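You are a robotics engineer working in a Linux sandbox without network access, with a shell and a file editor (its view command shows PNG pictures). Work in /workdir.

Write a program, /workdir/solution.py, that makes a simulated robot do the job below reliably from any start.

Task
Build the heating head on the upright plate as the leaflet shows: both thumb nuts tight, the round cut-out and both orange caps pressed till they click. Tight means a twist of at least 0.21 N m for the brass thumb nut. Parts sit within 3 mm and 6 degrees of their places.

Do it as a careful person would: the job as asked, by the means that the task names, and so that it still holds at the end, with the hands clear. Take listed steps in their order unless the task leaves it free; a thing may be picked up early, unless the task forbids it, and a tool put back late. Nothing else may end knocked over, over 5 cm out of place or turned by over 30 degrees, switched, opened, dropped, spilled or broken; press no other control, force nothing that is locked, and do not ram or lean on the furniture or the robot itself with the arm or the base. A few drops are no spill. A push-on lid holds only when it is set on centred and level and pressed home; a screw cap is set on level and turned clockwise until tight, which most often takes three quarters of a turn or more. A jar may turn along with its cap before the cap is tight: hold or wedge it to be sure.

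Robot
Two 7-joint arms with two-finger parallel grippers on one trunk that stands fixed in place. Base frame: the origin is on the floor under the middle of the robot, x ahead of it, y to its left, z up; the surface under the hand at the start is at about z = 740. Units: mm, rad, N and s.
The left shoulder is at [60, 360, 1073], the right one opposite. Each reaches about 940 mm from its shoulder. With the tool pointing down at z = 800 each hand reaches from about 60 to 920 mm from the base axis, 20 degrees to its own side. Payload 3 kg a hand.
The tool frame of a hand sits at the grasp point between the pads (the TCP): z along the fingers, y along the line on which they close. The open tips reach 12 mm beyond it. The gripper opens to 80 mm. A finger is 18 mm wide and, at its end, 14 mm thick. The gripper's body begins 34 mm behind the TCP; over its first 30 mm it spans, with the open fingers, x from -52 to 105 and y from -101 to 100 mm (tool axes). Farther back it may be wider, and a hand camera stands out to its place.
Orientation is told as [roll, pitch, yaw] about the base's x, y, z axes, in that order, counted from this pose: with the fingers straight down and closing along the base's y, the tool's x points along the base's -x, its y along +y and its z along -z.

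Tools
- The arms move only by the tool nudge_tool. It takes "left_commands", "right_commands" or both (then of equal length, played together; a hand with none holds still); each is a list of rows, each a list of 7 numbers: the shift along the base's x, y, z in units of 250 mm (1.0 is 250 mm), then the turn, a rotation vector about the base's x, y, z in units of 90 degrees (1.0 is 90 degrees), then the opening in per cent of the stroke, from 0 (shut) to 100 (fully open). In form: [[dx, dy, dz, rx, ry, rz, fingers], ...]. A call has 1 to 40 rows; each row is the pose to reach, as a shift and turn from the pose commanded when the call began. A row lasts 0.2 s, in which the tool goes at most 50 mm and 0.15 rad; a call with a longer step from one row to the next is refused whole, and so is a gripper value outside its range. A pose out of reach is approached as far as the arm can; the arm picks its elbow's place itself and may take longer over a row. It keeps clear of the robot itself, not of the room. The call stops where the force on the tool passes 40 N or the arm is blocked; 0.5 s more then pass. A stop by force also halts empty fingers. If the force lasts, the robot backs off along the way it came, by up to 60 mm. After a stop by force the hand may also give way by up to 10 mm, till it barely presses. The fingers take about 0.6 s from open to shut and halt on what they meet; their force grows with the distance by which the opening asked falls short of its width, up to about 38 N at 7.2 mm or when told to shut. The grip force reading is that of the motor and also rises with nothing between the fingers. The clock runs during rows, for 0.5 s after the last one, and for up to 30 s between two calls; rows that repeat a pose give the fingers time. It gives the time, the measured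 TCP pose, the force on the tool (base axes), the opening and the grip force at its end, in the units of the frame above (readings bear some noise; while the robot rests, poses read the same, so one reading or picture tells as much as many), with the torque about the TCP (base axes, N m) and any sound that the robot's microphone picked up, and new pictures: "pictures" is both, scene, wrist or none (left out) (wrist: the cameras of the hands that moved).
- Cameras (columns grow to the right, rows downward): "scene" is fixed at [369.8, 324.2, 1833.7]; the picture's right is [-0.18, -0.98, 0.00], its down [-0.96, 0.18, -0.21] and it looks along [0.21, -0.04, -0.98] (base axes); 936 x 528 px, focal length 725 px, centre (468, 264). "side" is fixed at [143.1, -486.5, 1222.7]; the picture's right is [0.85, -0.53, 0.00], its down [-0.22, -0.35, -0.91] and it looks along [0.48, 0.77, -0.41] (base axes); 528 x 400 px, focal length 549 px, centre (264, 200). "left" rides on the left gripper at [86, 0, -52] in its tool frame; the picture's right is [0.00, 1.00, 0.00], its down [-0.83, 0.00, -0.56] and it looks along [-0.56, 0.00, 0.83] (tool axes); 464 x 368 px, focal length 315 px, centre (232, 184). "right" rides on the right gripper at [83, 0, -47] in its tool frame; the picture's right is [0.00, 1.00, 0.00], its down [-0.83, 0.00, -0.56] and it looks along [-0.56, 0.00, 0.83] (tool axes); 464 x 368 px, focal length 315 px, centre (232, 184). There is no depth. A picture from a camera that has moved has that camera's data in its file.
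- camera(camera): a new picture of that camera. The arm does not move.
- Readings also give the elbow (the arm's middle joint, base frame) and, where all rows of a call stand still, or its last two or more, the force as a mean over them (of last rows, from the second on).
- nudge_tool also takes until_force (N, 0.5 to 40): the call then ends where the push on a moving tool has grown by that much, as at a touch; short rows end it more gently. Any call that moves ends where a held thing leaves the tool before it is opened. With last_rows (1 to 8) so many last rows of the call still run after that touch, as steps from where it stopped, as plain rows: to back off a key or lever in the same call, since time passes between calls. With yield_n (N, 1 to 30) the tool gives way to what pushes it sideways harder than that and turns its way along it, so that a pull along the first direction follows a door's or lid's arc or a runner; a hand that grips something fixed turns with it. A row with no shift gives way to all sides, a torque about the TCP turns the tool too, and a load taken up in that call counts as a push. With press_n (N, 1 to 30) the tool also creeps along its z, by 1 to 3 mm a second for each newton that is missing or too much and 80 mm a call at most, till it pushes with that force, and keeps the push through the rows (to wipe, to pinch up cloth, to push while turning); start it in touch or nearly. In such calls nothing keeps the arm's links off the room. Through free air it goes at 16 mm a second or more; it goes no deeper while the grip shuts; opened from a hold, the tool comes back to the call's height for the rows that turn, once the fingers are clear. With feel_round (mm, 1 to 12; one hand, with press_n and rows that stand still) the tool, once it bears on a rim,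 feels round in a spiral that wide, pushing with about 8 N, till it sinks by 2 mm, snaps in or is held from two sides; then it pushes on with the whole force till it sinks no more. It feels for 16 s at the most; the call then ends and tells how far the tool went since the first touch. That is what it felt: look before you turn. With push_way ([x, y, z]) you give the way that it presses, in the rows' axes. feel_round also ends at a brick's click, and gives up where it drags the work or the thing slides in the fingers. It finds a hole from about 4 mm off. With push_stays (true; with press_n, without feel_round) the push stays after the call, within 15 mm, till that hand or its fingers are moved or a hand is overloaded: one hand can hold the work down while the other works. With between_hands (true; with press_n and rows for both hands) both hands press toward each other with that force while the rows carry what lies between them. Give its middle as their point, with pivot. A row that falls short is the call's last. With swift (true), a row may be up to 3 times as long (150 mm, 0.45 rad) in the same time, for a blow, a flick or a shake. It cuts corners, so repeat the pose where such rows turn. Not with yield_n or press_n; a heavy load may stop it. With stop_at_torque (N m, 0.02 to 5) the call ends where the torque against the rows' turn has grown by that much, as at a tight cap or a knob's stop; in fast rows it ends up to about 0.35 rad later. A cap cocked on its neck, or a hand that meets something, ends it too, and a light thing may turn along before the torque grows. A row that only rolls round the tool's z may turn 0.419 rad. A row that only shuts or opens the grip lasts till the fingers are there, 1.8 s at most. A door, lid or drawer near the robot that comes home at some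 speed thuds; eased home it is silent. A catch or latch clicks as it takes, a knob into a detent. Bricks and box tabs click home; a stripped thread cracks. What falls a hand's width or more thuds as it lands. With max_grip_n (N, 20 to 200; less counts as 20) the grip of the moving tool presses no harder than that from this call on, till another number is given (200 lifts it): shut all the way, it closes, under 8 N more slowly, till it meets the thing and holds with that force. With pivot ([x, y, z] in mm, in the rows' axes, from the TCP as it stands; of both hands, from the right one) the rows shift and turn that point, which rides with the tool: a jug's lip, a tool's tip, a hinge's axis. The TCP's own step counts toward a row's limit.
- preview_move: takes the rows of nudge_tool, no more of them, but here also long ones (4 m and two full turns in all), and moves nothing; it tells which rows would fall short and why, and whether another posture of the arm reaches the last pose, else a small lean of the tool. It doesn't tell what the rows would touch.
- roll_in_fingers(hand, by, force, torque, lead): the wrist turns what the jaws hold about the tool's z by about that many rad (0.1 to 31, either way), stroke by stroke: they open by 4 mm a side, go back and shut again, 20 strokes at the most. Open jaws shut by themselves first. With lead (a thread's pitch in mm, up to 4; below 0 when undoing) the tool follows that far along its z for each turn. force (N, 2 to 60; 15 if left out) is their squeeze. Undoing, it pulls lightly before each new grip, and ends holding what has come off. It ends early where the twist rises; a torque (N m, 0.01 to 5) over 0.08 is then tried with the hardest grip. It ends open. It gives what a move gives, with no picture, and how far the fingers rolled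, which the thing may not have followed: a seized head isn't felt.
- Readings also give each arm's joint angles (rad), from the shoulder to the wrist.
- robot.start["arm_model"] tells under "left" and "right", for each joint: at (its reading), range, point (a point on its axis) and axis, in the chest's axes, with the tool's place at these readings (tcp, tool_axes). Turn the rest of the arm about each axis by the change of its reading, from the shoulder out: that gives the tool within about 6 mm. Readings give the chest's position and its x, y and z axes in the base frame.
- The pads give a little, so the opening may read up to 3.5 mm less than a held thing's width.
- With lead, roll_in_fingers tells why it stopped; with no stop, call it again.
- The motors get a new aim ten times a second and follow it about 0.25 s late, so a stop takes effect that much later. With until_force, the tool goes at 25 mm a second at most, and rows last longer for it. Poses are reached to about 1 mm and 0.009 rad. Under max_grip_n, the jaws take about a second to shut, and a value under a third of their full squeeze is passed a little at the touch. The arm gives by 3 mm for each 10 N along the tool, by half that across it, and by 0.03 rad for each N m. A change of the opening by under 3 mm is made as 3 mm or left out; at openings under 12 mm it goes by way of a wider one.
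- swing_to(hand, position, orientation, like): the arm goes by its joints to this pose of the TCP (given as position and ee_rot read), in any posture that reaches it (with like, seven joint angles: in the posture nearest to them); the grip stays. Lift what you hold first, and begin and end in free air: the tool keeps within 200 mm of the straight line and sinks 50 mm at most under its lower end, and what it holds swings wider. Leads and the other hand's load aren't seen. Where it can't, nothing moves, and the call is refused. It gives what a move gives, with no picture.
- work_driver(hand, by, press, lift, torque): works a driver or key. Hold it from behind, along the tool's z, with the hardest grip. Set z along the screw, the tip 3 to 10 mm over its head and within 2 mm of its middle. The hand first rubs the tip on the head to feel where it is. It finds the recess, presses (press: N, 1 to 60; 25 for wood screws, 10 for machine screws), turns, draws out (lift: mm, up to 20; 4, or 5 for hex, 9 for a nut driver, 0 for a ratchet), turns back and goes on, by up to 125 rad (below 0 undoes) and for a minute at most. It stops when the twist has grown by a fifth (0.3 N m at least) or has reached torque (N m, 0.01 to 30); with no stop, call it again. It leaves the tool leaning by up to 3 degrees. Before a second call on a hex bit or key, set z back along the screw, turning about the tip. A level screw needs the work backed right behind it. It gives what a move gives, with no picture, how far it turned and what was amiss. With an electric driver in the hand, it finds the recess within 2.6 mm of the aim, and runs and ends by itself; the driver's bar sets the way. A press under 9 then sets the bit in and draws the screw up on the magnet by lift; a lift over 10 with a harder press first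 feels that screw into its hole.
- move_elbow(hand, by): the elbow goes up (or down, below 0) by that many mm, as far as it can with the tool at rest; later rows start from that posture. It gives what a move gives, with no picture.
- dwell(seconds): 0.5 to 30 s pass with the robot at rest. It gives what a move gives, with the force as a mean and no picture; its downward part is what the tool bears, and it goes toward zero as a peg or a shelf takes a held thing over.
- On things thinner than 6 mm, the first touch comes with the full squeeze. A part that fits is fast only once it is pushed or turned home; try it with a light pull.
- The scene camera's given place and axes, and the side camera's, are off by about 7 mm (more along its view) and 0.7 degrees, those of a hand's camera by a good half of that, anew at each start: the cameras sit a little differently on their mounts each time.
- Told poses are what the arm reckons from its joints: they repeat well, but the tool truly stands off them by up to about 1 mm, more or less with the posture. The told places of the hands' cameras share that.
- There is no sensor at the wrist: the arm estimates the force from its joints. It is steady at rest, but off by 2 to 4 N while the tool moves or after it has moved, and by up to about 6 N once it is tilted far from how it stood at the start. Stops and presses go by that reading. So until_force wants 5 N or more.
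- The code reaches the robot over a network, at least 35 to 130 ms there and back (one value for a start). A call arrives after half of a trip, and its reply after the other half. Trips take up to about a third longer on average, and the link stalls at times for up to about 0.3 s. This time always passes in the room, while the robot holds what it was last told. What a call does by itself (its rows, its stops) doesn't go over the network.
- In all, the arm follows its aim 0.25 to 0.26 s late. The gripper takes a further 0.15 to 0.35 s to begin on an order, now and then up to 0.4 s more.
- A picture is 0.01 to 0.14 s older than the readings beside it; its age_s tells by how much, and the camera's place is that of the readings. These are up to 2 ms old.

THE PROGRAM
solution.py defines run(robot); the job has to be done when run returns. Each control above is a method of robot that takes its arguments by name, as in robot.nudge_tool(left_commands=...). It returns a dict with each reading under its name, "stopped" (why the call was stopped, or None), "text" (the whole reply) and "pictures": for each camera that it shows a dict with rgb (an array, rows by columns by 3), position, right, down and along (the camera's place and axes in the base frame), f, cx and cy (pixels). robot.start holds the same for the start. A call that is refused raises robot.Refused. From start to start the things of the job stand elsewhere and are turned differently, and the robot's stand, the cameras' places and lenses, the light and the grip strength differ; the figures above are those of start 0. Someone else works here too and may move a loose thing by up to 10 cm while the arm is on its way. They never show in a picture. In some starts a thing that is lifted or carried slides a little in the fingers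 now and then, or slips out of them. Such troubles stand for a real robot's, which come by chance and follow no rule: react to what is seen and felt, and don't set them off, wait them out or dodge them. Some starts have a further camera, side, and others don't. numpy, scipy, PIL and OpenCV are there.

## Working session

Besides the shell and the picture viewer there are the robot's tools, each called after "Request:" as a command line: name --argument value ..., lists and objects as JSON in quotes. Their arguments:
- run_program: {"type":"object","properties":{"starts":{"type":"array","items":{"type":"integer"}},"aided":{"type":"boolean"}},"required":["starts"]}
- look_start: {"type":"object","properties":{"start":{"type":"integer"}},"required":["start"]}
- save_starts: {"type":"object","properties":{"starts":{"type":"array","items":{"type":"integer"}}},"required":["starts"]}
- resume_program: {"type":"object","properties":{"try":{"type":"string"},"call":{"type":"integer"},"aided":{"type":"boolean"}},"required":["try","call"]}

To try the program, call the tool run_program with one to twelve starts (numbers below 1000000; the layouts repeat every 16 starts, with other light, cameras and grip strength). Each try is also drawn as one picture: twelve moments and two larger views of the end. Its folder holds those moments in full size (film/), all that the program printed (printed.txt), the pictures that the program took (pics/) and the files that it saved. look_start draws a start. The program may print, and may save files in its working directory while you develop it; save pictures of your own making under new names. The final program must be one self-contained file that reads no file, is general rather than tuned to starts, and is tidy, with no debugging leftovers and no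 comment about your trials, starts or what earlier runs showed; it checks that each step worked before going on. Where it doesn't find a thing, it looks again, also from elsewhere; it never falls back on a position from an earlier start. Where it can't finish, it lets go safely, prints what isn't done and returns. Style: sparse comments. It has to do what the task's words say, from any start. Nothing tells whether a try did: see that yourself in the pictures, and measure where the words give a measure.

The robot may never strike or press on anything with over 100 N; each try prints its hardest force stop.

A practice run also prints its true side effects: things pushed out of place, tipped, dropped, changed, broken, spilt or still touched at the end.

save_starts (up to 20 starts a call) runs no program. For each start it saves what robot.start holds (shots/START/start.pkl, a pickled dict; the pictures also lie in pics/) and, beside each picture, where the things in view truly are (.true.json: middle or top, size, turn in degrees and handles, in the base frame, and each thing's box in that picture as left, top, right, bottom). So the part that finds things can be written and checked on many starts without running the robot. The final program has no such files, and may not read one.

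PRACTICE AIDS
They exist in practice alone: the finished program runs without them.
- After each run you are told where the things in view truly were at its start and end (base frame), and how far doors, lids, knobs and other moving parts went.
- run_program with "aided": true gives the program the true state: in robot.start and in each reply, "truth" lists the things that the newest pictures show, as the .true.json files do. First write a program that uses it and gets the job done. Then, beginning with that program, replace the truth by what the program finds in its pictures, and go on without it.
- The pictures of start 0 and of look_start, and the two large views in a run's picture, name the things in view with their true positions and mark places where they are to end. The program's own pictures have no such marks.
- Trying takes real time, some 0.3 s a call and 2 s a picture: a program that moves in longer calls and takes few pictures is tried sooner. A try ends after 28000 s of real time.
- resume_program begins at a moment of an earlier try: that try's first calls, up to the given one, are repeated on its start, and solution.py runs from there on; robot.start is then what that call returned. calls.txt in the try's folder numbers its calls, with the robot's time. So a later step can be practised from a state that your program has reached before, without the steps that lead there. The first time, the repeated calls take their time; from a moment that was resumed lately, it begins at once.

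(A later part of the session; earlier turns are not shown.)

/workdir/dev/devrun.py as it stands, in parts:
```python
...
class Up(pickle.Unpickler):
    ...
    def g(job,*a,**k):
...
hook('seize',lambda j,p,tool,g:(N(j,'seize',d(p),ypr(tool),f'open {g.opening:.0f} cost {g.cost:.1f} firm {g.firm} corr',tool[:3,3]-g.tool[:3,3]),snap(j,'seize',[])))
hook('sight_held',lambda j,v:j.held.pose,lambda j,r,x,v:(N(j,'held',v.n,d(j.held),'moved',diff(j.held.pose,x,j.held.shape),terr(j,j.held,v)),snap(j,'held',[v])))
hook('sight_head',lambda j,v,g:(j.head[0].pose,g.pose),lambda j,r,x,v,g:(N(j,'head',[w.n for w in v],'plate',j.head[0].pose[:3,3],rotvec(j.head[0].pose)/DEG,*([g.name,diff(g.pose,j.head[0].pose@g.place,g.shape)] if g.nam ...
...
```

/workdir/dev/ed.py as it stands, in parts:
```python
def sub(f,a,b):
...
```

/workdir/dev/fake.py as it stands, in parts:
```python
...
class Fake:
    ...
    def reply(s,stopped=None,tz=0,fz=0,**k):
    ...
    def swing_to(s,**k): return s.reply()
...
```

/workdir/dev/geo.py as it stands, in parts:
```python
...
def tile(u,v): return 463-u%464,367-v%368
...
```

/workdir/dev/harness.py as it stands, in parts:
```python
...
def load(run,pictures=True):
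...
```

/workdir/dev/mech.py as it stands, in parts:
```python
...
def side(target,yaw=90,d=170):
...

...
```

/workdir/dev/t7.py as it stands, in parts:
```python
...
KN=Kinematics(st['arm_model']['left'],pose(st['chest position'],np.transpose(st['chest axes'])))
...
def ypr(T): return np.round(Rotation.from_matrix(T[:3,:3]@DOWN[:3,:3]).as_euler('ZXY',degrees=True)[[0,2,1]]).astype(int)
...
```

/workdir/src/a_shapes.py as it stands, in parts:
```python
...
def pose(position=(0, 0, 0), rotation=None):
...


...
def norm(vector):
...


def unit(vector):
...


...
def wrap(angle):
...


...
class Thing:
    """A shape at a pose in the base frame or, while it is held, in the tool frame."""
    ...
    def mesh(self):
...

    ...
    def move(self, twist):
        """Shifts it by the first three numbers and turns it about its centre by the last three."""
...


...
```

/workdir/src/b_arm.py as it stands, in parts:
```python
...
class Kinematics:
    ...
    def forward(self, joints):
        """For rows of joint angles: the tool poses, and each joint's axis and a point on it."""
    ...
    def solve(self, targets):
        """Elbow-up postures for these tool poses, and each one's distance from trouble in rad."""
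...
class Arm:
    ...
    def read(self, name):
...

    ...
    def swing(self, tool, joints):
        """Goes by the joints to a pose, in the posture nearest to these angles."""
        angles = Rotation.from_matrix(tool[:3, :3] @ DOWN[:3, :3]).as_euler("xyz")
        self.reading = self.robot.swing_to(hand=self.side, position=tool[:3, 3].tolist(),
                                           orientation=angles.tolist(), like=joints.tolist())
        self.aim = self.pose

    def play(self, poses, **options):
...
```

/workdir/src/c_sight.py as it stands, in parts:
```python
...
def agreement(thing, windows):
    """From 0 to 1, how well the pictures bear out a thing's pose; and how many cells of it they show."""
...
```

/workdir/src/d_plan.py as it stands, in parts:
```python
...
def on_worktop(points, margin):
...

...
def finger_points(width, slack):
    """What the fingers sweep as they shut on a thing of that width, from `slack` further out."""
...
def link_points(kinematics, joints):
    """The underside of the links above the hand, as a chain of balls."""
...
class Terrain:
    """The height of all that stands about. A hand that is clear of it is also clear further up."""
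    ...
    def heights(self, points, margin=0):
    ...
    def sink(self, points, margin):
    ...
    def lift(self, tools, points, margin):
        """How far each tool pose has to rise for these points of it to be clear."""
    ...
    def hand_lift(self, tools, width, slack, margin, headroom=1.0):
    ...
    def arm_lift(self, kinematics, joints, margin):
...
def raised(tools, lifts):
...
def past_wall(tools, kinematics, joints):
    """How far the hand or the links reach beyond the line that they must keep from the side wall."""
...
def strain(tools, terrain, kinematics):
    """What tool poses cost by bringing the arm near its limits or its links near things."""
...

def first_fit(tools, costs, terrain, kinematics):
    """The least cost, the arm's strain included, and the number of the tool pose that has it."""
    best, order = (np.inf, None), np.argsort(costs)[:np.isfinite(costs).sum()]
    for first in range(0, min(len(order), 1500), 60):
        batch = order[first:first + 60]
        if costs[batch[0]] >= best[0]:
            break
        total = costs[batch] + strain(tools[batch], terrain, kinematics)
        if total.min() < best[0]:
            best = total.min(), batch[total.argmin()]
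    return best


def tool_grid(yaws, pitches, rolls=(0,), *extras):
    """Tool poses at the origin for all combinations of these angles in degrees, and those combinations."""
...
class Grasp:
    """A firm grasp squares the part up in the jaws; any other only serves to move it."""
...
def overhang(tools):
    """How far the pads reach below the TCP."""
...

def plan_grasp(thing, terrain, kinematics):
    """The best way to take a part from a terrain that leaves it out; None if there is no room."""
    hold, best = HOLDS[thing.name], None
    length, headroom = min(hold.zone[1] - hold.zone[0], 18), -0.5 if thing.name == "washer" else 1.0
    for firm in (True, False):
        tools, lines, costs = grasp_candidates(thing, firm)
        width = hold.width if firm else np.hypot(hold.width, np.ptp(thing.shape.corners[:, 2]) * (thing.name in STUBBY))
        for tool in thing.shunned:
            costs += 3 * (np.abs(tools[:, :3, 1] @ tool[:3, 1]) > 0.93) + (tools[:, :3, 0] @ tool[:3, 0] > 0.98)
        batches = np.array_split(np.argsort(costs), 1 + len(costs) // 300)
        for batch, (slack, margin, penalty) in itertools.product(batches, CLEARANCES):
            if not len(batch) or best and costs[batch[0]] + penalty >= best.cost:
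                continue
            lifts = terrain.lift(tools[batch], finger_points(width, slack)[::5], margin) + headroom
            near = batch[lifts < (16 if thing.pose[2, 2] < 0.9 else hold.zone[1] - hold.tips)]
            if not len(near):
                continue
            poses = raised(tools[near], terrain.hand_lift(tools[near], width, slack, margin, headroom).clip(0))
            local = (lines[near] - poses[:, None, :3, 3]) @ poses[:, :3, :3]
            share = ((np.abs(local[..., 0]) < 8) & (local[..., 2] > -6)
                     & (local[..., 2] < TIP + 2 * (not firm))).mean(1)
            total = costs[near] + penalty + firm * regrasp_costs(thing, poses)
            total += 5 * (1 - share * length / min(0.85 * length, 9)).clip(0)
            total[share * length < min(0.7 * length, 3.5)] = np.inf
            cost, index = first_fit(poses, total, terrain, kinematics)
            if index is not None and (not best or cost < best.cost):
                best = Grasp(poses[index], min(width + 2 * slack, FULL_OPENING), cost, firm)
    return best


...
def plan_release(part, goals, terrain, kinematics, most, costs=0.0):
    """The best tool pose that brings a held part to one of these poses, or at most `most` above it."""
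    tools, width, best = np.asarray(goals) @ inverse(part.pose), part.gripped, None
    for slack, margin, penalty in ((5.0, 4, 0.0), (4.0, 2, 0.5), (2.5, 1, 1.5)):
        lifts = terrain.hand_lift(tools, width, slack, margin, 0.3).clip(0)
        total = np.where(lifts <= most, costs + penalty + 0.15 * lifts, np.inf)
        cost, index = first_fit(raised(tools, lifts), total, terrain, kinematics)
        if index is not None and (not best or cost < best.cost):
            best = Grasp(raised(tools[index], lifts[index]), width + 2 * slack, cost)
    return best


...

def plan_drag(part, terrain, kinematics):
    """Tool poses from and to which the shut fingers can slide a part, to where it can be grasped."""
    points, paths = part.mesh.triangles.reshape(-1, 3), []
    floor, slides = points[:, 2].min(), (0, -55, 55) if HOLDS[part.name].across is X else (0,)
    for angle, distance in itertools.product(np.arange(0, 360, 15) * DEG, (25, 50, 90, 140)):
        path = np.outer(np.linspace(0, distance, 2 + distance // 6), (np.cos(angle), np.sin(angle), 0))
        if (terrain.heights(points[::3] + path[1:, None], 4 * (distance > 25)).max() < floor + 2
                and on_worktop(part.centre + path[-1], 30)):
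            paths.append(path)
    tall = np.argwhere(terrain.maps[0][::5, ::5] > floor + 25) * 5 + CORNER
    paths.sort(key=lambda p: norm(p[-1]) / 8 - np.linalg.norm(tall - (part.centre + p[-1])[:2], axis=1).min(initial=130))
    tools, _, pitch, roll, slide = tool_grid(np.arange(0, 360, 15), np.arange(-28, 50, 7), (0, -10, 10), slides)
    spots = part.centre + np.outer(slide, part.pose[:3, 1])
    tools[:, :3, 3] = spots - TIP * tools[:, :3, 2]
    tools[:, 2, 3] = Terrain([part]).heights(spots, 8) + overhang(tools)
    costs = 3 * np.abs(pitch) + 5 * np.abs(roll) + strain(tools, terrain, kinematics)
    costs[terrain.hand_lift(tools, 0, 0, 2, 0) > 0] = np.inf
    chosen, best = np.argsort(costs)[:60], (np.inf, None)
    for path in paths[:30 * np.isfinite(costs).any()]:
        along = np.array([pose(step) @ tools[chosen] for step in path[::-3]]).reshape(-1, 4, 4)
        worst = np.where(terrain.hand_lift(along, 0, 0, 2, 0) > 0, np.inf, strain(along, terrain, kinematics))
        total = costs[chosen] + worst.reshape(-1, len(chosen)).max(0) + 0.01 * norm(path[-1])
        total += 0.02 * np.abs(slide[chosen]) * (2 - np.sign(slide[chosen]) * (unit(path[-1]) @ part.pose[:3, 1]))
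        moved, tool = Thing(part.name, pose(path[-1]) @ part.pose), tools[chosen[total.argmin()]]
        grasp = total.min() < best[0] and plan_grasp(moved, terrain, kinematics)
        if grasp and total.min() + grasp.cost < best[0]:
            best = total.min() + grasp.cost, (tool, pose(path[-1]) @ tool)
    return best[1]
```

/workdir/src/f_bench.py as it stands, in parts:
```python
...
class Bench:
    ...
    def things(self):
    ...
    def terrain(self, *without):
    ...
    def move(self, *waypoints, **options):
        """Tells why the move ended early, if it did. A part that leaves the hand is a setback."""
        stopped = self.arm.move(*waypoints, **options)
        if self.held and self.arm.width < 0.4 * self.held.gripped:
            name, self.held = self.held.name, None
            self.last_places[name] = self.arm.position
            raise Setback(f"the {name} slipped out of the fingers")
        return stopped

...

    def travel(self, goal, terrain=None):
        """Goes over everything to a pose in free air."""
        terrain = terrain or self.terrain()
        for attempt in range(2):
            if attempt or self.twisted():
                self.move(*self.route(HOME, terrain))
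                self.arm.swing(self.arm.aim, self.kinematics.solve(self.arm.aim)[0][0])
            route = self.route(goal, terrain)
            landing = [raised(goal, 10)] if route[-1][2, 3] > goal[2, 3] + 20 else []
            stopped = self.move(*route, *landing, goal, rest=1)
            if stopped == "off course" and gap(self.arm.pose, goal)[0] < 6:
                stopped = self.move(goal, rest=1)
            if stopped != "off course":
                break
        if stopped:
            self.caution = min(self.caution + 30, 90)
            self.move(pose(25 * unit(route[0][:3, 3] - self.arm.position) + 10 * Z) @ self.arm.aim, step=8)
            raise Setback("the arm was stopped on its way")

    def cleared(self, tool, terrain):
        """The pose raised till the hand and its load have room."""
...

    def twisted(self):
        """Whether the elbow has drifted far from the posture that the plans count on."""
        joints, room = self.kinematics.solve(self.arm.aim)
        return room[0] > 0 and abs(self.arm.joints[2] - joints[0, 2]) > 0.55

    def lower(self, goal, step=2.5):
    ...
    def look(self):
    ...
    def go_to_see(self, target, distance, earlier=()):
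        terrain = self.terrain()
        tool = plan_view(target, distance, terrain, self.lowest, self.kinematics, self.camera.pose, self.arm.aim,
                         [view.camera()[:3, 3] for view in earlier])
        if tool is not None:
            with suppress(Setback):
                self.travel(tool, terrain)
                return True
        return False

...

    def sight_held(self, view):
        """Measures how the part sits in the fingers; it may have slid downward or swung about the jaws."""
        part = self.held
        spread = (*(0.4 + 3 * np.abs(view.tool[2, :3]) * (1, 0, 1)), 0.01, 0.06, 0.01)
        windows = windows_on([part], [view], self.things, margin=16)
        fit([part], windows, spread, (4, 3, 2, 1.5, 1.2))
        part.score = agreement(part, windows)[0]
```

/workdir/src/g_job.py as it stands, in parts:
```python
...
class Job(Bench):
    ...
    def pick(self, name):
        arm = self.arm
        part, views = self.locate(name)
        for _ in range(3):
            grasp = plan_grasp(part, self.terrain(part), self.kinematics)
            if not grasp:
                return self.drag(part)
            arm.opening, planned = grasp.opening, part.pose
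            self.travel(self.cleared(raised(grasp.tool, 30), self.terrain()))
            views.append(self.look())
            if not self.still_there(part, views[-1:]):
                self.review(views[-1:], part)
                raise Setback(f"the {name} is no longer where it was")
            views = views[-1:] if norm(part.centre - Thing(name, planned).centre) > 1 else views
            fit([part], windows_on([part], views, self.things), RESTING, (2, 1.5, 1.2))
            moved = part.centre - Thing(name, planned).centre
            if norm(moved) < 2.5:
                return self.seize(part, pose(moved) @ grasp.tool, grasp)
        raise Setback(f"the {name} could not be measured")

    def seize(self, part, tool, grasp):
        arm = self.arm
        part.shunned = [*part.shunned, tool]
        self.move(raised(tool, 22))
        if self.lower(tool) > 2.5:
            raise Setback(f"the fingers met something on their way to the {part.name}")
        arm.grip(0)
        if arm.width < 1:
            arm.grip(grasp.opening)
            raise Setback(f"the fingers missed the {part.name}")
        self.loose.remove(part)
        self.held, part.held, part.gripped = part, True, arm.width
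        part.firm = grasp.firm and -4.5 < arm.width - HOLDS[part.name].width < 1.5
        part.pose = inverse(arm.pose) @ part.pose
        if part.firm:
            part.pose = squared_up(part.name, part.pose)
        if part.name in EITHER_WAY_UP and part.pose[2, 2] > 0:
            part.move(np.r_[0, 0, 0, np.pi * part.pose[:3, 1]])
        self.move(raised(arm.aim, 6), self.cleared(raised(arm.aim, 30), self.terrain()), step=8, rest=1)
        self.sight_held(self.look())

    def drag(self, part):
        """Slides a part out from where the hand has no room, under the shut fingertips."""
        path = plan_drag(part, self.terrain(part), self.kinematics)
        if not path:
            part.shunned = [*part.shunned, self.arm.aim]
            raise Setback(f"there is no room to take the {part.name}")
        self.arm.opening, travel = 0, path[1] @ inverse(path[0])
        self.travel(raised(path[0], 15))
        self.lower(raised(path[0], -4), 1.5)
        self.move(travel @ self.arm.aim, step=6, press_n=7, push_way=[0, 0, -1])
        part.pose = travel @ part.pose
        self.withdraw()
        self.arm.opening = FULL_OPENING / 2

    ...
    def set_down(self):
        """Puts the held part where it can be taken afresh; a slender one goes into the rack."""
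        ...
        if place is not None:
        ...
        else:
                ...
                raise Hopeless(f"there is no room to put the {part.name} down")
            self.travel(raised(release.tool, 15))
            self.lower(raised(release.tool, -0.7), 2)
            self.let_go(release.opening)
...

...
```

```bash
cd /workdir/dev && cat ed.py && cat > q.py <<'E'
from ed import sub
sub('b','''    def solve(self, targets):
        """Elbow-up postures for these tool poses, and each one's distance from trouble in rad."""
''','''    def solve(self, targets, swivel=0.0):
        """Postures for these tool poses, and each one's distance from trouble in rad.

        The swivel is the angle of the third joint, which swings the elbow to one side.
        """
''')
sub('b','''        joints[:, 0], joints[:, 6] = -azimuth, wrap(yaw - azimuth - middle) + middle
        ease = np.array([1, 1, 0.15, 1, 1, 1, 1])
''','''        joints[:, 0], joints[:, 2], joints[:, 6] = -azimuth - swivel, swivel, wrap(yaw - azimuth - middle) + middle
        ease = np.array([1, 1, 0.02, 1, 1, 1, 1])
''')
sub('d','''    balls = [((neck + wrist) / 2, 50), (wrist, 55), (wrist + 40 * hinge, 55), (wrist + 80 * hinge, 52),
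             (wrist + 75 * hinge + 60 * forearm, 40)]
    balls += [(wrist + back * forearm + 30 * hinge, 65) for back in (130, 190, 250)]
''','''    balls = [((neck + wrist) / 2, 50), (wrist + 10 * hinge, 51), (wrist - 35 * hinge, 53), (wrist - 80 * hinge, 53),
             (wrist - 75 * hinge + 60 * forearm, 48)]
    balls += [(wrist + back * forearm - 35 * hinge, 68) for back in (130, 190, 250)]
''')
sub('d','''PITCH_RANGE, WALL = (-31 * DEG, 50 * DEG), 1025.0
''','''PITCH_RANGE, SWIVELS, WALL = (-31 * DEG, 50 * DEG), (0.0, -0.45, 0.45, -0.9, 0.9), 1025.0
''')
sub('d','''        return self.sink(link_points(kinematics, joints), margin) + margin / 2
''','''        return self.sink(link_points(kinematics, joints), margin) + 0.6 * margin
''')
sub('d','''def strain(tools, terrain, kinematics):
    """What tool poses cost by bringing the arm near its limits or its links near things."""
    joints, room = kinematics.solve(tools)
    costs = 10 * (0.35 - room).clip(0) + (0.3 * terrain.arm_lift(kinematics, joints, 14)).clip(0, 8)
    beyond = past_wall(tools, kinematics, joints)
    barred = (room < 0.08) | (terrain.arm_lift(kinematics, joints, 3) > 0) | (beyond > 0)
    return np.where(barred, np.inf, costs + 0.05 * (beyond + 40).clip(0))
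''','''def strain(tools, terrain, kinematics, swivel):
    """What tool poses cost by bringing the arm near its limits or its links near things."""
    joints, room = kinematics.solve(tools, swivel)
    beyond = past_wall(tools, kinematics, joints)
    costs = (10 * (0.35 - room).clip(0) + (0.25 * terrain.arm_lift(kinematics, joints, 28)).clip(0, 4)
             + 0.05 * (beyond + 40).clip(0) + 2 * np.abs(swivel))
    return np.where((room < 0.08) | (terrain.arm_lift(kinematics, joints, 14) > 0) | (beyond > 0), np.inf, costs)


def least_strain(tools, terrain, kinematics, enough):
    """The same with the best swivel for each pose; none is tried where it cannot get the cost under `enough`."""
    costs = strain(tools, terrain, kinematics, 0.0)
    hard = np.flatnonzero((costs > 1) & (enough > 1))
    if len(hard):
        others = strain(tools[hard].repeat(4, 0), terrain, kinematics, np.tile(SWIVELS[1:], len(hard)))
        costs[hard] = np.minimum(costs[hard], others.reshape(-1, 4).min(1))
    return costs
''')
sub('d','''        total = costs[batch] + strain(tools[batch], terrain, kinematics)
''','''        total = costs[batch] + least_strain(tools[batch], terrain, kinematics, best[0] - costs[batch])
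''')
sub('d','''    postures = kinematics.solve(path)[0]
''','''    postures = kinematics.solve(path, joints[2])[0]
''')
sub('d','''                       terrain.arm_lift(kinematics, postures, 20).repeat(3)[:-3])
''','''                       terrain.arm_lift(kinematics, postures, 14 if margin == 3 else 45).repeat(3)[:-3])
''')
sub('d','''    path = kinematics.forward(np.linspace(joints, kinematics.solve(end)[0][0], 25))[0]
''','''    path = kinematics.forward(np.linspace(kinematics.solve(start)[0][0], kinematics.solve(end)[0][0], 25))[0]
''')
E
python3 -c "
from harness import *
L=load('028_start96',False)
print({str(v['o']['stopped'])[:90] for k,v in L if k=='call'})
L=load('028_start99',False)
print({str(v['o']['stopped'])[:90] for k,v in L if k=='call'})
print([ (v['n'],v['o']['text'][-200:]) for k,v in L if k=='call' and v['name']=='swing_to'][:2])
"
```

```text
def sub(f,a,b):
    import glob
    f=glob.glob(f'/workdir/src/{f}*')[0] if len(f)==1 else f
    s=open(f).read(); assert s.count(a)==1,(f,a,s.count(a)); open(f,'w').write(s.replace(a,b))
{'stopped in row 4 (left hand): it sank and bears again, or is held from two sides; the comm', 'stopped in row 7 (left hand): the force on the tool changed by as much as was asked; the c', 'stopped in row 5 (left hand): the held thing left the tool; the commanded pose is now the ', 'None', 'stopped in row 9 (left hand): the arm was blocked (hand on something outside); the command'}
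{'stopped in row 4 (left hand): it sank and bears again, or is held from two sides; the comm', 'stopped in row 2 (left hand): the force on the tool changed by as much as was asked; the c', 'stopped in row 3 (left hand): the force on the tool changed by as much as was asked; the c', 'stopped in row 7 (left hand): the force on the tool changed by as much as was asked; the c', 'stopped in row 5 (left hand): the force on the tool changed by as much as was asked; the c', 'None', 'stopped in row 7 (left hand): the force on the tool passed its limit at 44 N (the readings', 'stopped in row 6 (left hand): the force on the tool changed by as much as was asked; the c', 'stopped in row 7 (left hand): the force on the tool passed its limit at 40 N (the readings', 'stopped in row 8 (left hand): the force on the tool changed by as much as was asked; the c'}
[(14, '.024, -1.004, -0.382, 2.7, -0.323, 1.421, -0.187]\nright_elbow: [-165.9, -385.0, 1307.2]\nchest position: [0.1, 0.0, 1072.9]\nchest axes: [[1.0, 0.0, -0.0001], [0.0, 1.0, -0.0002], [0.0001, 0.0002, 1.0]]'), (78, 't angles: [-0.014, -1.007, -0.389, 2.698, -0.33, 1.422, -0.18]\nright_elbow: [-167.0, -387.9, 1306.2]\nchest position: [0.0, -0.2, 1072.9]\nchest axes: [[1.0, 0.0, 0.0], [0.0, 1.0, 0.0], [0.0, 0.0, 1.0]]')]
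```

```bash
cd /workdir/dev && sed -i '/^sub(.d.,...    path = kinematics.forward(np.linspace(joints/,$d' q.py && cat >> q.py <<'E'
sub('d','''def plan_grasp(thing, terrain, kinematics):
    """The best way to take a part from a terrain that leaves it out; None if there is no room."""
    hold, best = HOLDS[thing.name], None
''','''def plan_grasp(thing, terrain, kinematics, limit=np.inf):
    """The best way to take a part from a terrain that leaves it out; None if none costs less than the limit."""
    hold, best = HOLDS[thing.name], None
''')
sub('d','''            if not len(batch) or best and costs[batch[0]] + penalty >= best.cost:
                continue
            lifts = terrain.lift(tools[batch], finger_points(width, slack)[::5], margin) + headroom
''','''            if not len(batch) or costs[batch[0]] + penalty >= limit:
                continue
            sparse = np.vstack([finger_points(width, slack)[::5], BODY[::11]])
            lifts = terrain.lift(tools[batch], sparse, margin) + headroom
''')
sub('d','''            cost, index = first_fit(poses, total, terrain, kinematics)
            if index is not None and (not best or cost < best.cost):
                best = Grasp(poses[index], min(width + 2 * slack, FULL_OPENING), cost, firm)
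''','''            limit, index = first_fit(poses, total, terrain, kinematics, limit)
            if index is not None:
                best = Grasp(poses[index], min(width + 2 * slack, FULL_OPENING), limit, firm)
''')
sub('d','''def first_fit(tools, costs, terrain, kinematics):
    """The least cost, the arm's strain included, and the number of the tool pose that has it."""
    best, order = (np.inf, None), np.argsort(costs)[:np.isfinite(costs).sum()]
''','''def first_fit(tools, costs, terrain, kinematics, limit=np.inf):
    """The least cost under the limit, the arm's strain included, and the number of the tool pose that has it."""
    best, order = (limit, None), np.argsort(costs)[:np.isfinite(costs).sum()]
''')
sub('d','''    tools, width, best = np.asarray(goals) @ inverse(part.pose), part.gripped, None
''','''    tools, width, best, limit = np.asarray(goals) @ inverse(part.pose), part.gripped, None, np.inf
''')
sub('d','''        cost, index = first_fit(raised(tools, lifts), total, terrain, kinematics)
        if index is not None and (not best or cost < best.cost):
            best = Grasp(raised(tools[index], lifts[index]), width + 2 * slack, cost)
''','''        limit, index = first_fit(raised(tools, lifts), total, terrain, kinematics, limit)
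        if index is not None:
            best = Grasp(raised(tools[index], lifts[index]), width + 2 * slack, limit)
''')
import glob
f=glob.glob('/workdir/src/d*')[0]; s=open(f).read(); s=s[:s.index('def plan_drag')]+'''def free_slides(part, terrain):
    """Shifts by which a part can slide without meeting anything, the shortest first."""
    points = part.mesh.triangles.reshape(-1, 3)
    for distance, angle in itertools.product((25, 60, 100, 150, 200), np.arange(0, 360, 15) * DEG):
        path = np.outer(np.linspace(0, distance, 2 + distance // 6), (np.cos(angle), np.sin(angle), 0))
        if (terrain.heights(points[::3] + path[1:, None], 4 * (distance > 25)).max() < points[:, 2].min() + 2
                and on_worktop(part.centre + path[-1], 30)):
            yield path[-1]


def plan_drag(part, terrain, kinematics):
    """Tool poses along which the shut fingers can slide a part to where it can be grasped, or None."""
    offsets = (0, -55, 55) if HOLDS[part.name].across is X else (0,)
    tools, _, pitch, roll, offset = tool_grid(np.arange(0, 360, 15), np.arange(-28, 50, 7), (0, -10, 10), offsets)
    spots = part.centre + np.outer(offset, part.pose[:3, 1])
    tools[:, :3, 3] = spots - TIP * tools[:, :3, 2]
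    tools[:, 2, 3] = Terrain([part]).heights(spots, 8) + overhang(tools)
    costs = np.where(terrain.hand_lift(tools, 0, 0, 2, 0) > 0, np.inf, 3 * np.abs(pitch) + 5 * np.abs(roll))
    chosen = np.argsort(costs)[:300].repeat(len(SWIVELS))
    swivels = np.resize(SWIVELS, len(chosen))
    totals = costs[chosen] + strain(tools[chosen], terrain, kinematics, swivels)
    chosen, swivels = (array[np.argsort(totals)[:50]] for array in (chosen, swivels))
    best, limit = None, 30 if np.isfinite(totals).any() else 0
    for slide in free_slides(part, terrain):
        moved = Thing(part.name, pose(slide) @ part.pose)
        grasp = plan_grasp(moved, terrain, kinematics, min(limit - totals.min() - 0.01 * norm(slide), 16))
        if not grasp:
            continue
        paths = np.array([pose(step) @ tools[chosen] for step in np.linspace(0, slide, 2 + int(norm(slide) / 25))])
        worst = np.max([np.where(terrain.hand_lift(poses, 0, 0, 2, 0) > 0, np.inf,
                                 strain(poses, terrain, kinematics, swivels)) for poses in paths], 0)
        pushing = 0.02 * (2 * np.abs(offset) - offset * (unit(slide) @ part.pose[:3, 1]))
        total = (costs + pushing)[chosen] + worst + 0.01 * norm(slide) + grasp.cost
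        if total.min() < limit:
            best, limit = paths[:, total.argmin()], total.min() - 1
    return best
'''
open(f,'w').write(s)
sub('f','''        if self.held and self.arm.width < 0.4 * self.held.gripped:
''','''        if self.held and ("left the tool" in str(stopped) or self.arm.width < 0.4 * self.held.gripped):
''')
sub('f','''    def travel(self, goal, terrain=None):
        """Goes over everything to a pose in free air."""
        terrain = terrain or self.terrain()
        for attempt in range(2):
            if attempt or self.twisted():
                self.move(*self.route(HOME, terrain))
                self.arm.swing(self.arm.aim, self.kinematics.solve(self.arm.aim)[0][0])
            route = self.route(goal, terrain)
            landing = [raised(goal, 10)] if route[-1][2, 3] > goal[2, 3] + 20 else []
            stopped = self.move(*route, *landing, goal, rest=1)
''','''    def travel(self, goal, *onward):
        """Goes over everything to a pose in free air, with the elbow set for the poses that follow."""
        terrain = self.terrain()
        for attempt in range(2):
            if attempt:
                self.move(*self.route(HOME, terrain))
                self.arm.swing(self.arm.aim, self.kinematics.solve(self.arm.aim)[0][0])
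            route = self.route(goal, terrain)
            landing = [raised(goal, 10)] if route[-1][2, 3] > goal[2, 3] + 20 else []
            stopped = self.move(*route) or self.set_elbow(np.array([goal, *onward]), terrain)
            stopped = stopped or self.move(*landing, goal, rest=1)
''')
sub('f','''    def twisted(self):
        """Whether the elbow has drifted far from the posture that the plans count on."""
        joints, room = self.kinematics.solve(self.arm.aim)
        return room[0] > 0 and abs(self.arm.joints[2] - joints[0, 2]) > 0.55
''','''    def set_elbow(self, tools, terrain):
        """Swivels the elbow in small steps, with the tool at rest, till the arm has room at these poses."""
        here, swivels = self.arm.aim, np.array([self.arm.joints[2], *SWIVELS])
        costs = strain(np.tile(tools, (len(swivels), 1, 1)), terrain, self.kinematics, swivels.repeat(len(tools)))
        costs = costs.reshape(len(swivels), -1).max(1) - (swivels == swivels[0])
        now, best = swivels[0], swivels[costs.argmin()]
        for swivel in np.linspace(now, best, 1 + int(np.ceil(abs(best - now) / 0.3)))[1:]:
            joints, room = self.kinematics.solve(here, swivel)
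            if room[0] <= 0 or np.abs(joints - self.arm.joints).max() > 0.9 or not self.arm.swing(here, joints[0]):
                return "off course"
        return None
''')
sub('f','''                self.travel(tool, terrain)
''','''                self.travel(tool)
''')
sub('b','''        """Goes by the joints to a pose, in the posture nearest to these angles."""
        angles = Rotation.from_matrix(tool[:3, :3] @ DOWN[:3, :3]).as_euler("xyz")
        self.reading = self.robot.swing_to(hand=self.side, position=tool[:3, 3].tolist(),
                                           orientation=angles.tolist(), like=joints.tolist())
        self.aim = self.pose
''','''        """Goes by the joints to a pose, in the posture nearest to these angles; tells whether it could."""
        angles = Rotation.from_matrix(tool[:3, :3] @ DOWN[:3, :3]).as_euler("xyz")
        try:
            self.reading = self.robot.swing_to(hand=self.side, position=tool[:3, 3].tolist(),
                                               orientation=angles.tolist(), like=joints.tolist())
        except self.robot.Refused:
            return False
        self.aim = self.pose
        return not self.reading["stopped"]
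''')
sub('g','''            self.travel(self.cleared(raised(grasp.tool, 30), self.terrain()))
''','''            self.travel(self.cleared(raised(grasp.tool, 30), self.terrain()), grasp.tool)
''')
sub('g','''        if not path:
            part.shunned''','''        if path is None:
            part.shunned''')
sub('g','''path[1] @ inverse(path[0])
        self.travel(raised(path[0], 15))''','''path[-1] @ inverse(path[0])
        self.travel(raised(path[0], 15), *path)''')
sub('g','''            self.travel(raised(release.tool, 15))
''','''            self.travel(raised(release.tool, 15), release.tool)
''')
sub('f','''        fit([part], windows, spread, (4, 3, 2, 1.5, 1.2))
        part.score = agreement(part, windows)[0]''','''        before, part.score = part.pose, agreement(part, windows)[0]
        fit([part], windows, spread, (4, 3, 2, 1.5, 1.2))
        score = agreement(part, windows)[0]
        if score > part.score + gain:
            part.score = score
        else:
            part.pose = before''')
sub('f','''    def sight_held(self, view):
        """Measures how the part sits in the fingers; it may have slid downward or swung about the jaws."""
''','''    def sight_held(self, view, gain=0.05):
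        """Follows the held part if it has slid down or swung about the jaws, so that a new pose fits better."""
''')
sub('g','''        self.sight_held(self.look())

    def drag''','''        self.sight_held(self.look(), 0.0)

    def drag''')
E
python3 q.py && sed -i 's/lambda j,v:j.held.pose,lambda j,r,x,v:/lambda j,v,*a:j.held.pose,lambda j,r,x,v,*a:/' devrun.py && cat t7.py fake.py
```

```text
from pv import *
st=pickle.load(open('/workdir/shots/0/start.pkl','rb'))
KN=Kinematics(st['arm_model']['left'],pose(st['chest position'],np.transpose(st['chest axes'])))
ORDER=[('element',0,-61),('link',37,-22),('sensor',-37,-30),('bead',19,3),('bead',-19,3),('spacer',56,0),('spacer',-56,0),('shield',0,8),('pad',0,20),('flange',0,30),('tag',56,40),('washer',-56,40),
 ('nut',56,42),('nut',-56,42),('cutout',0,36),('bush',19,32),('bush',-19,32),('cap',19,52),('cap',-19,52)]
def ypr(T): return np.round(Rotation.from_matrix(T[:3,:3]@DOWN[:3,:3]).as_euler('ZXY',degrees=True)[[0,2,1]]).astype(int)
def scene(s):
    K,_=pickle.load(open(f'/workdir/data/scene_{s}.pk','rb')); return [Thing(n,p) for n,p in K]
if __name__=='__main__':
  for s in eval(sys.argv[1]):
    K=scene(s); P=[t for t in K if t.name=='stand'][0].pose@shift(z=PLATE_HEIGHT); done=[]; out=[]; t0=time.process_time()
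    for n,y,z in ORDER:
        c=[t for t in K if t.name==n and t not in done]
        if not c: continue
        t=c[0]; te=Terrain([o for o in K if o is not t]); g=plan_grasp(t,te,KN)
        if not g:
            d=plan_drag(t,te,KN); out.append(f'{n}:NONE{np.round(t.centre).astype(int)}'+(f'drag{ypr(d[0])}{(d[1]-d[0])[:2,3].round()}' if d else ''))
        else:
            H=inverse(g.tool)@t.pose; p=righting_pitch(n,H)/DEG
            if g.cost>(11 if n in('cap','cutout') else 3): out.append(f'{n}:{g.cost:.1f}{ypr(g.tool)}'+(f'rp{p:.0f}' if g.firm else 'loose'))
        t.pose=P@shift(0,y,z); done.append(t)
    print(s,f'{time.process_time()-t0:.0f}s',' '.join(out),flush=True)
"""kinematic stand-in for the simulator (perfect labels), to test the logic offline: fake.py SCENE [slip names]"""
from devrun import *
ST=pickle.load(open('/workdir/shots/0/start.pkl','rb'))
class Fake:
    class Refused(Exception): pass
    def __init__(s,scene,slips=(),seed=0):
        K,_=pickle.load(open(f'/workdir/data/scene_{scene}.pk','rb')); s.K=[Thing(n,p) for n,p in K]; s.slips=list(slips); s.r=np.random.default_rng(seed)
        s.kin=Kinematics(ST['arm_model']['left'],pose(ST['chest position'],np.transpose(ST['chest axes'])))
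        s.P=[t for t in s.K if t.name=='stand'][0].pose@shift(z=PLATE_HEIGHT); s.start=dict(ST); s.T=Arm(s,'left').pose; s.w=80.; s.held=None; s.t=0; s.turned={}; s.hits=[]
        s.mount=Camera(ST['pictures']['left'],s.T); s.told=s.mount.pose; s.mount.move(np.array([1.5,-2,1,.005,-.008,.004])); J.segment=s.segment; s.carried=0
    def segment(s,rgb): return s.maps.pop(0)
    maps=[]
    def camera(s,camera):
        v=View.__new__(View); v.focal=157.5; v.centre=np.array([115.5,91.5]); v.size=np.array([232,184]); v.tool=s.T; v.mount=s.mount; v.fingers=Thing('f',np.eye(4),True,fingers(s.w))
        w=Window(v,(),(),detail=1); w.scale=2; w.backdrop=(-1,0,0.); l=w.draw(s.K+[v.fingers])[1]
        soft=lambda a,n:(cv2.GaussianBlur(cv2.resize(np.eye(n,dtype='f4')[a],(232,184),interpolation=cv2.INTER_AREA),(0,0),.4)*255).astype('u1')
        if s.t>5: s.maps.append([soft(l//3,22),soft(l%3,3)])
        s.t+=2; C=s.T@s.told
        return dict(pictures=dict(left=dict(rgb=np.full((8,8,3),128,'u1'),f=315,cx=232,cy=184,position=C[:3,3],right=C[:3,0],down=C[:3,1],along=C[:3,2])))
    def reply(s,stopped=None,tz=0,fz=0,**k):
        q,room=s.kin.solve(s.T)
        if room[0]<0.02: s.hits.append(f'IK{s.T[:3,3]}')
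        return dict(stopped=stopped,text=str(k or ''),t=s.t,left_position=s.T[:3,3].copy(),left_ee_rot=Rotation.from_matrix(s.T[:3,:3]@DOWN[:3,:3]).as_euler('xyz'),left_width=s.w,left_wrist_force=[0,0,fz],left_wrist_torque=[0,0,tz],**{'left_joint angles':q[0]},**k)
    def swing_to(s,**k): return s.reply()
    def drop(s,t):
        t.pose=s.T@t.pose; t.held=False; s.held=None; L=inverse(s.P)@t.pose
        for st in STEPS:
            if st.name==t.name and norm((L[:3,3]-st.seat)[:2])<2.5 and L[2,3]<st.entry+1: t.pose=s.P@pose(st.seat)@turn(Z,heading(L[:3,0])); t.err=L[:3,3]-st.seat; return
        rack=[k for k in s.K if k.name=='rack'][0]
        if t.name in RACK_STEPS and norm(((inverse(rack.pose)@t.pose)[:3,3]-RACK_STEPS[t.name].seat)[:2])<2.5: t.pose=rack.pose@pose(RACK_STEPS[t.name].seat)@turn(Z,heading(t.pose[:3,0])); return
        a=t.pose[:3,2]; goal=Z*np.sign(a[2]) if (abs(a[2])>.9 and t.name not in RACK_STEPS) or t.name in('shield','pad','flange','tag','washer') else unit(a*(1,1,0)+(1e-3,0,0))
        t.move(np.r_[0,0,0,unit(np.cross(a,goal))*angle_between(a,goal)])
        te=Terrain([k for k in s.K if k is not t]); t.pose=raised(t.pose,te.sink(t.mesh.triangles.reshape(-1,3),0))
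    def nudge_tool(s,left_commands=None,right_commands=None,**o):
        s.t+=4
        if right_commands: return dict(ST,stopped=None,right_position=PARKED[:3,3],right_ee_rot=[0,0,0])
        T0=s.T; want=left_commands[-1][6]*.8; k={}; tz=fz=0; te=Terrain([t for t in s.K if not t.held]); path=[]; s.t+=.2*len(left_commands)-3.5
        for row in left_commands:
            T=pose(T0[:3,3]+np.array(row[:3])*250,spin(np.array(row[3:6])*np.pi/2)@T0[:3,:3]); g=gap(s.T,T); assert g[0]<=50 and (g[1]<=.15 or g[1]<.42 and abs(s.T[:3,2]@T[:3,2])>.98),g
            t=s.held
            if t:
                L=inverse(s.P)@T@t.pose
                if t.name=='nut' and norm(np.abs(L[:2,3])-(0,56))<2 and L[2,3]<47.2:
                    a=s.turned[id(t)]=s.turned.get(id(t),0)+g[1]; tz=.3*(a>30)
                    if 'until_force' in o: s.T=raised(T,47-L[2,3]); return s.reply('force')
                if t.name in('cap','cutout') and abs(L[0,3])<2 and 30<L[2,3]<dict(cap=53,cutout=36.6)[t.name]: k['heard']='snap'
                s.carried+=g[0]
                if t.name in s.slips and s.carried>90:
                    s.slips.remove(t.name); s.T=T; t.pose=shift(*s.r.normal(size=2)*25)@t.pose; s.drop(t); s.w=0; return s.reply('left the tool')
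            if 'press_n' in o and s.w==0:
                t=min((t for t in s.K if t.name in HOLDS),key=lambda t:norm(t.centre-T[:3,3])/t.shape.radius); t.pose=pose(T[:3,3]-s.T[:3,3])@t.pose
            s.T=T; path.append(T)
            if 'until_force' in o and not t and s.w==0 and te.hand_lift(T[None],0,0,0,0)[0]>0: return s.reply('force')
        if g[0]>.5:
            h=te.hand_lift(np.array(path),max(s.w,want*(not s.held)),0,0,0).max()
            if h>1.8: s.hits.append(f'{s.t:.0f}s hit {h:.1f} {s.T[:3,3]}')
        if s.held and want>s.w: s.drop(s.held)
        if not s.held and want==0 and s.w>0:
            for t in s.K:
                if t.name in HOLDS:
                    p=apply(inverse(s.T),np.vstack([t.mesh.triangles.reshape(-1,3),t.centre,apply(t.pose,surface(*t.shape.corners[[0,-1]],2))[:9999*(t.name in LARGE+('tag',))]])); p=p[(np.abs(p[:,0])<9)&(p[:,2]<13)&(p[:,2]>-12)&(np.abs(p[:,1])<s.w/2+1)]
                    if len(p)>2:
                        H=inverse(s.T)@t.pose; Q=squared_up(t.name,H); firm=gap(H,Q)[1]<.35; t.pose=Q if firm else H; t.held=True; s.held=t; s.w=HOLDS[t.name].width-1.2 if firm else np.ptp(p[:,1]); s.carried=0; break
        if not s.held: s.w=want
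        return s.reply(None,tz,fz,**k)
if __name__=='__main__':
    os.makedirs(f'/workdir/runs/F{sys.argv[1]}',exist_ok=True); os.chdir(f'/workdir/runs/F{sys.argv[1]}')
    F=Fake(int(sys.argv[1]),sys.argv[2:]); go(F)
    print('placed',sum(hasattr(t,'err') for t in F.K),'of',sum(t.name in HOLDS for t in F.K),'worst',max([norm(t.err[:2]) for t in F.K if hasattr(t,'err')]+[0]),F.hits[:6],'mem',resource.getrusage(resource.RUSAGE_SELF).ru_maxrss//1024)
```

```bash
cd /workdir/dev && sed -i "s/{(d\[1\]-d\[0\])\[:2,3\].round()}' if d else/{(d[-1]-d[0])[:2,3].round()}' if d is not None else/" t7.py && python3 - <<'E'
s=open('t7.py').read()
s=s.replace("out.append(f'{n}:{g.cost:.1f}{ypr(g.tool)}'","out.append(f'{n}:{g.cost:.1f}{ypr(g.tool)}sw{SWIVELS[np.argmin([strain(g.tool[None],te,KN,x)[0] for x in SWIVELS])]}'")
open('t7.py','w').write(s)
s=open('fake.py').read()
s=s.replace("q,room=s.kin.solve(s.T)","q,room=s.kin.solve(s.T,s.sw)").replace("def swing_to(s,**k): return s.reply()","sw=0.\n    def swing_to(s,**k): s.sw=k['like'][2]; return s.reply()")
open('fake.py','w').write(s)
E
(timeout 550 python3 t7.py "range(16,24)" > /tmp/a.txt 2>&1 & timeout 550 python3 t7.py "range(24,32)" > /tmp/b.txt 2>&1; wait); cat /tmp/a.txt /tmp/b.txt
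```

```text
16 10s spacer:16.0[-165   20  -14]sw-0.9rp20 pad:11.6[-93   0   0]sw0.0rp-0 cap:11.8[104  30   0]sw0.0rp117 cap:20.4[ -9   0 -22]sw0.0loose
17 8s link:5.7[-165   20    0]sw0.45rp20 tag:3.0[-177    0    0]sw0.0rp0 cutout:11.0[2 0 0]sw0.0rp90
18 8s shield:3.4[-93   0   0]sw0.0rp-0
19 8s shield:9.2[95 10  0]sw0.0rp10 cap:11.3[37 10  0]sw0.0rp100
20 7s cap:11.8[37  0  0]sw0.0rp87
21 7s bead:3.7[23  0  7]sw0.0rp0 cap:11.0[-68   0   0]sw0.0rp-91 cap:15.1[-179  -10    0]sw0.0loose
22 7s flange:4.2[-80  10   0]sw0.0rp10 cap:12.1[5 0 0]sw0.0loose
23 7s cutout:11.3[-154  -10    0]sw0.0rp88 cap:11.0[62  0  0]sw0.0rp-90
24 15s flange:NONE[804 414 746]drag[30  0 10][   0. -150.] tag:15.7[-157    0  -12]sw0.0loose nut:4.7[-174   40    0]sw0.0rp40 cutout:13.8[ 16 -30 -12]sw0.0loose cap:13.8[ -7   0 -12]sw0.0loose
25 8s spacer:3.9[178 -30   0]sw0.0rp-30 tag:14.7[-166    0  -12]sw0.0loose
26 8s tag:3.3[-178   20    7]sw0.45rp-4 cutout:11.0[98  0  0]sw0.0rp100 cap:11.3[-32  10   0]sw0.0rp-80
27 8s shield:8.7[100  10   0]sw0.0rp10 tag:3.5[6 0 0]sw0.0rp-0 cutout:11.0[29  0  0]sw0.0rp-98
28 8s bead:10.9[  3 -30   0]sw-0.9rp-30 pad:9.5[100  10   0]sw0.0rp10 cutout:11.0[-117    0    0]sw0.0rp96 cap:11.1[ -5 -20  -7]sw0.0rp69
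29 8s nut:4.5[20  0  7]sw-0.45rp0 cap:11.5[17 20  0]sw0.0rp-72
30 7s shield:13.0[94 20  0]sw0.0rp20 cutout:18.3[22 10  0]sw0.0loose
31 7s cap:11.0[-54   0   0]sw0.0rp-92
```

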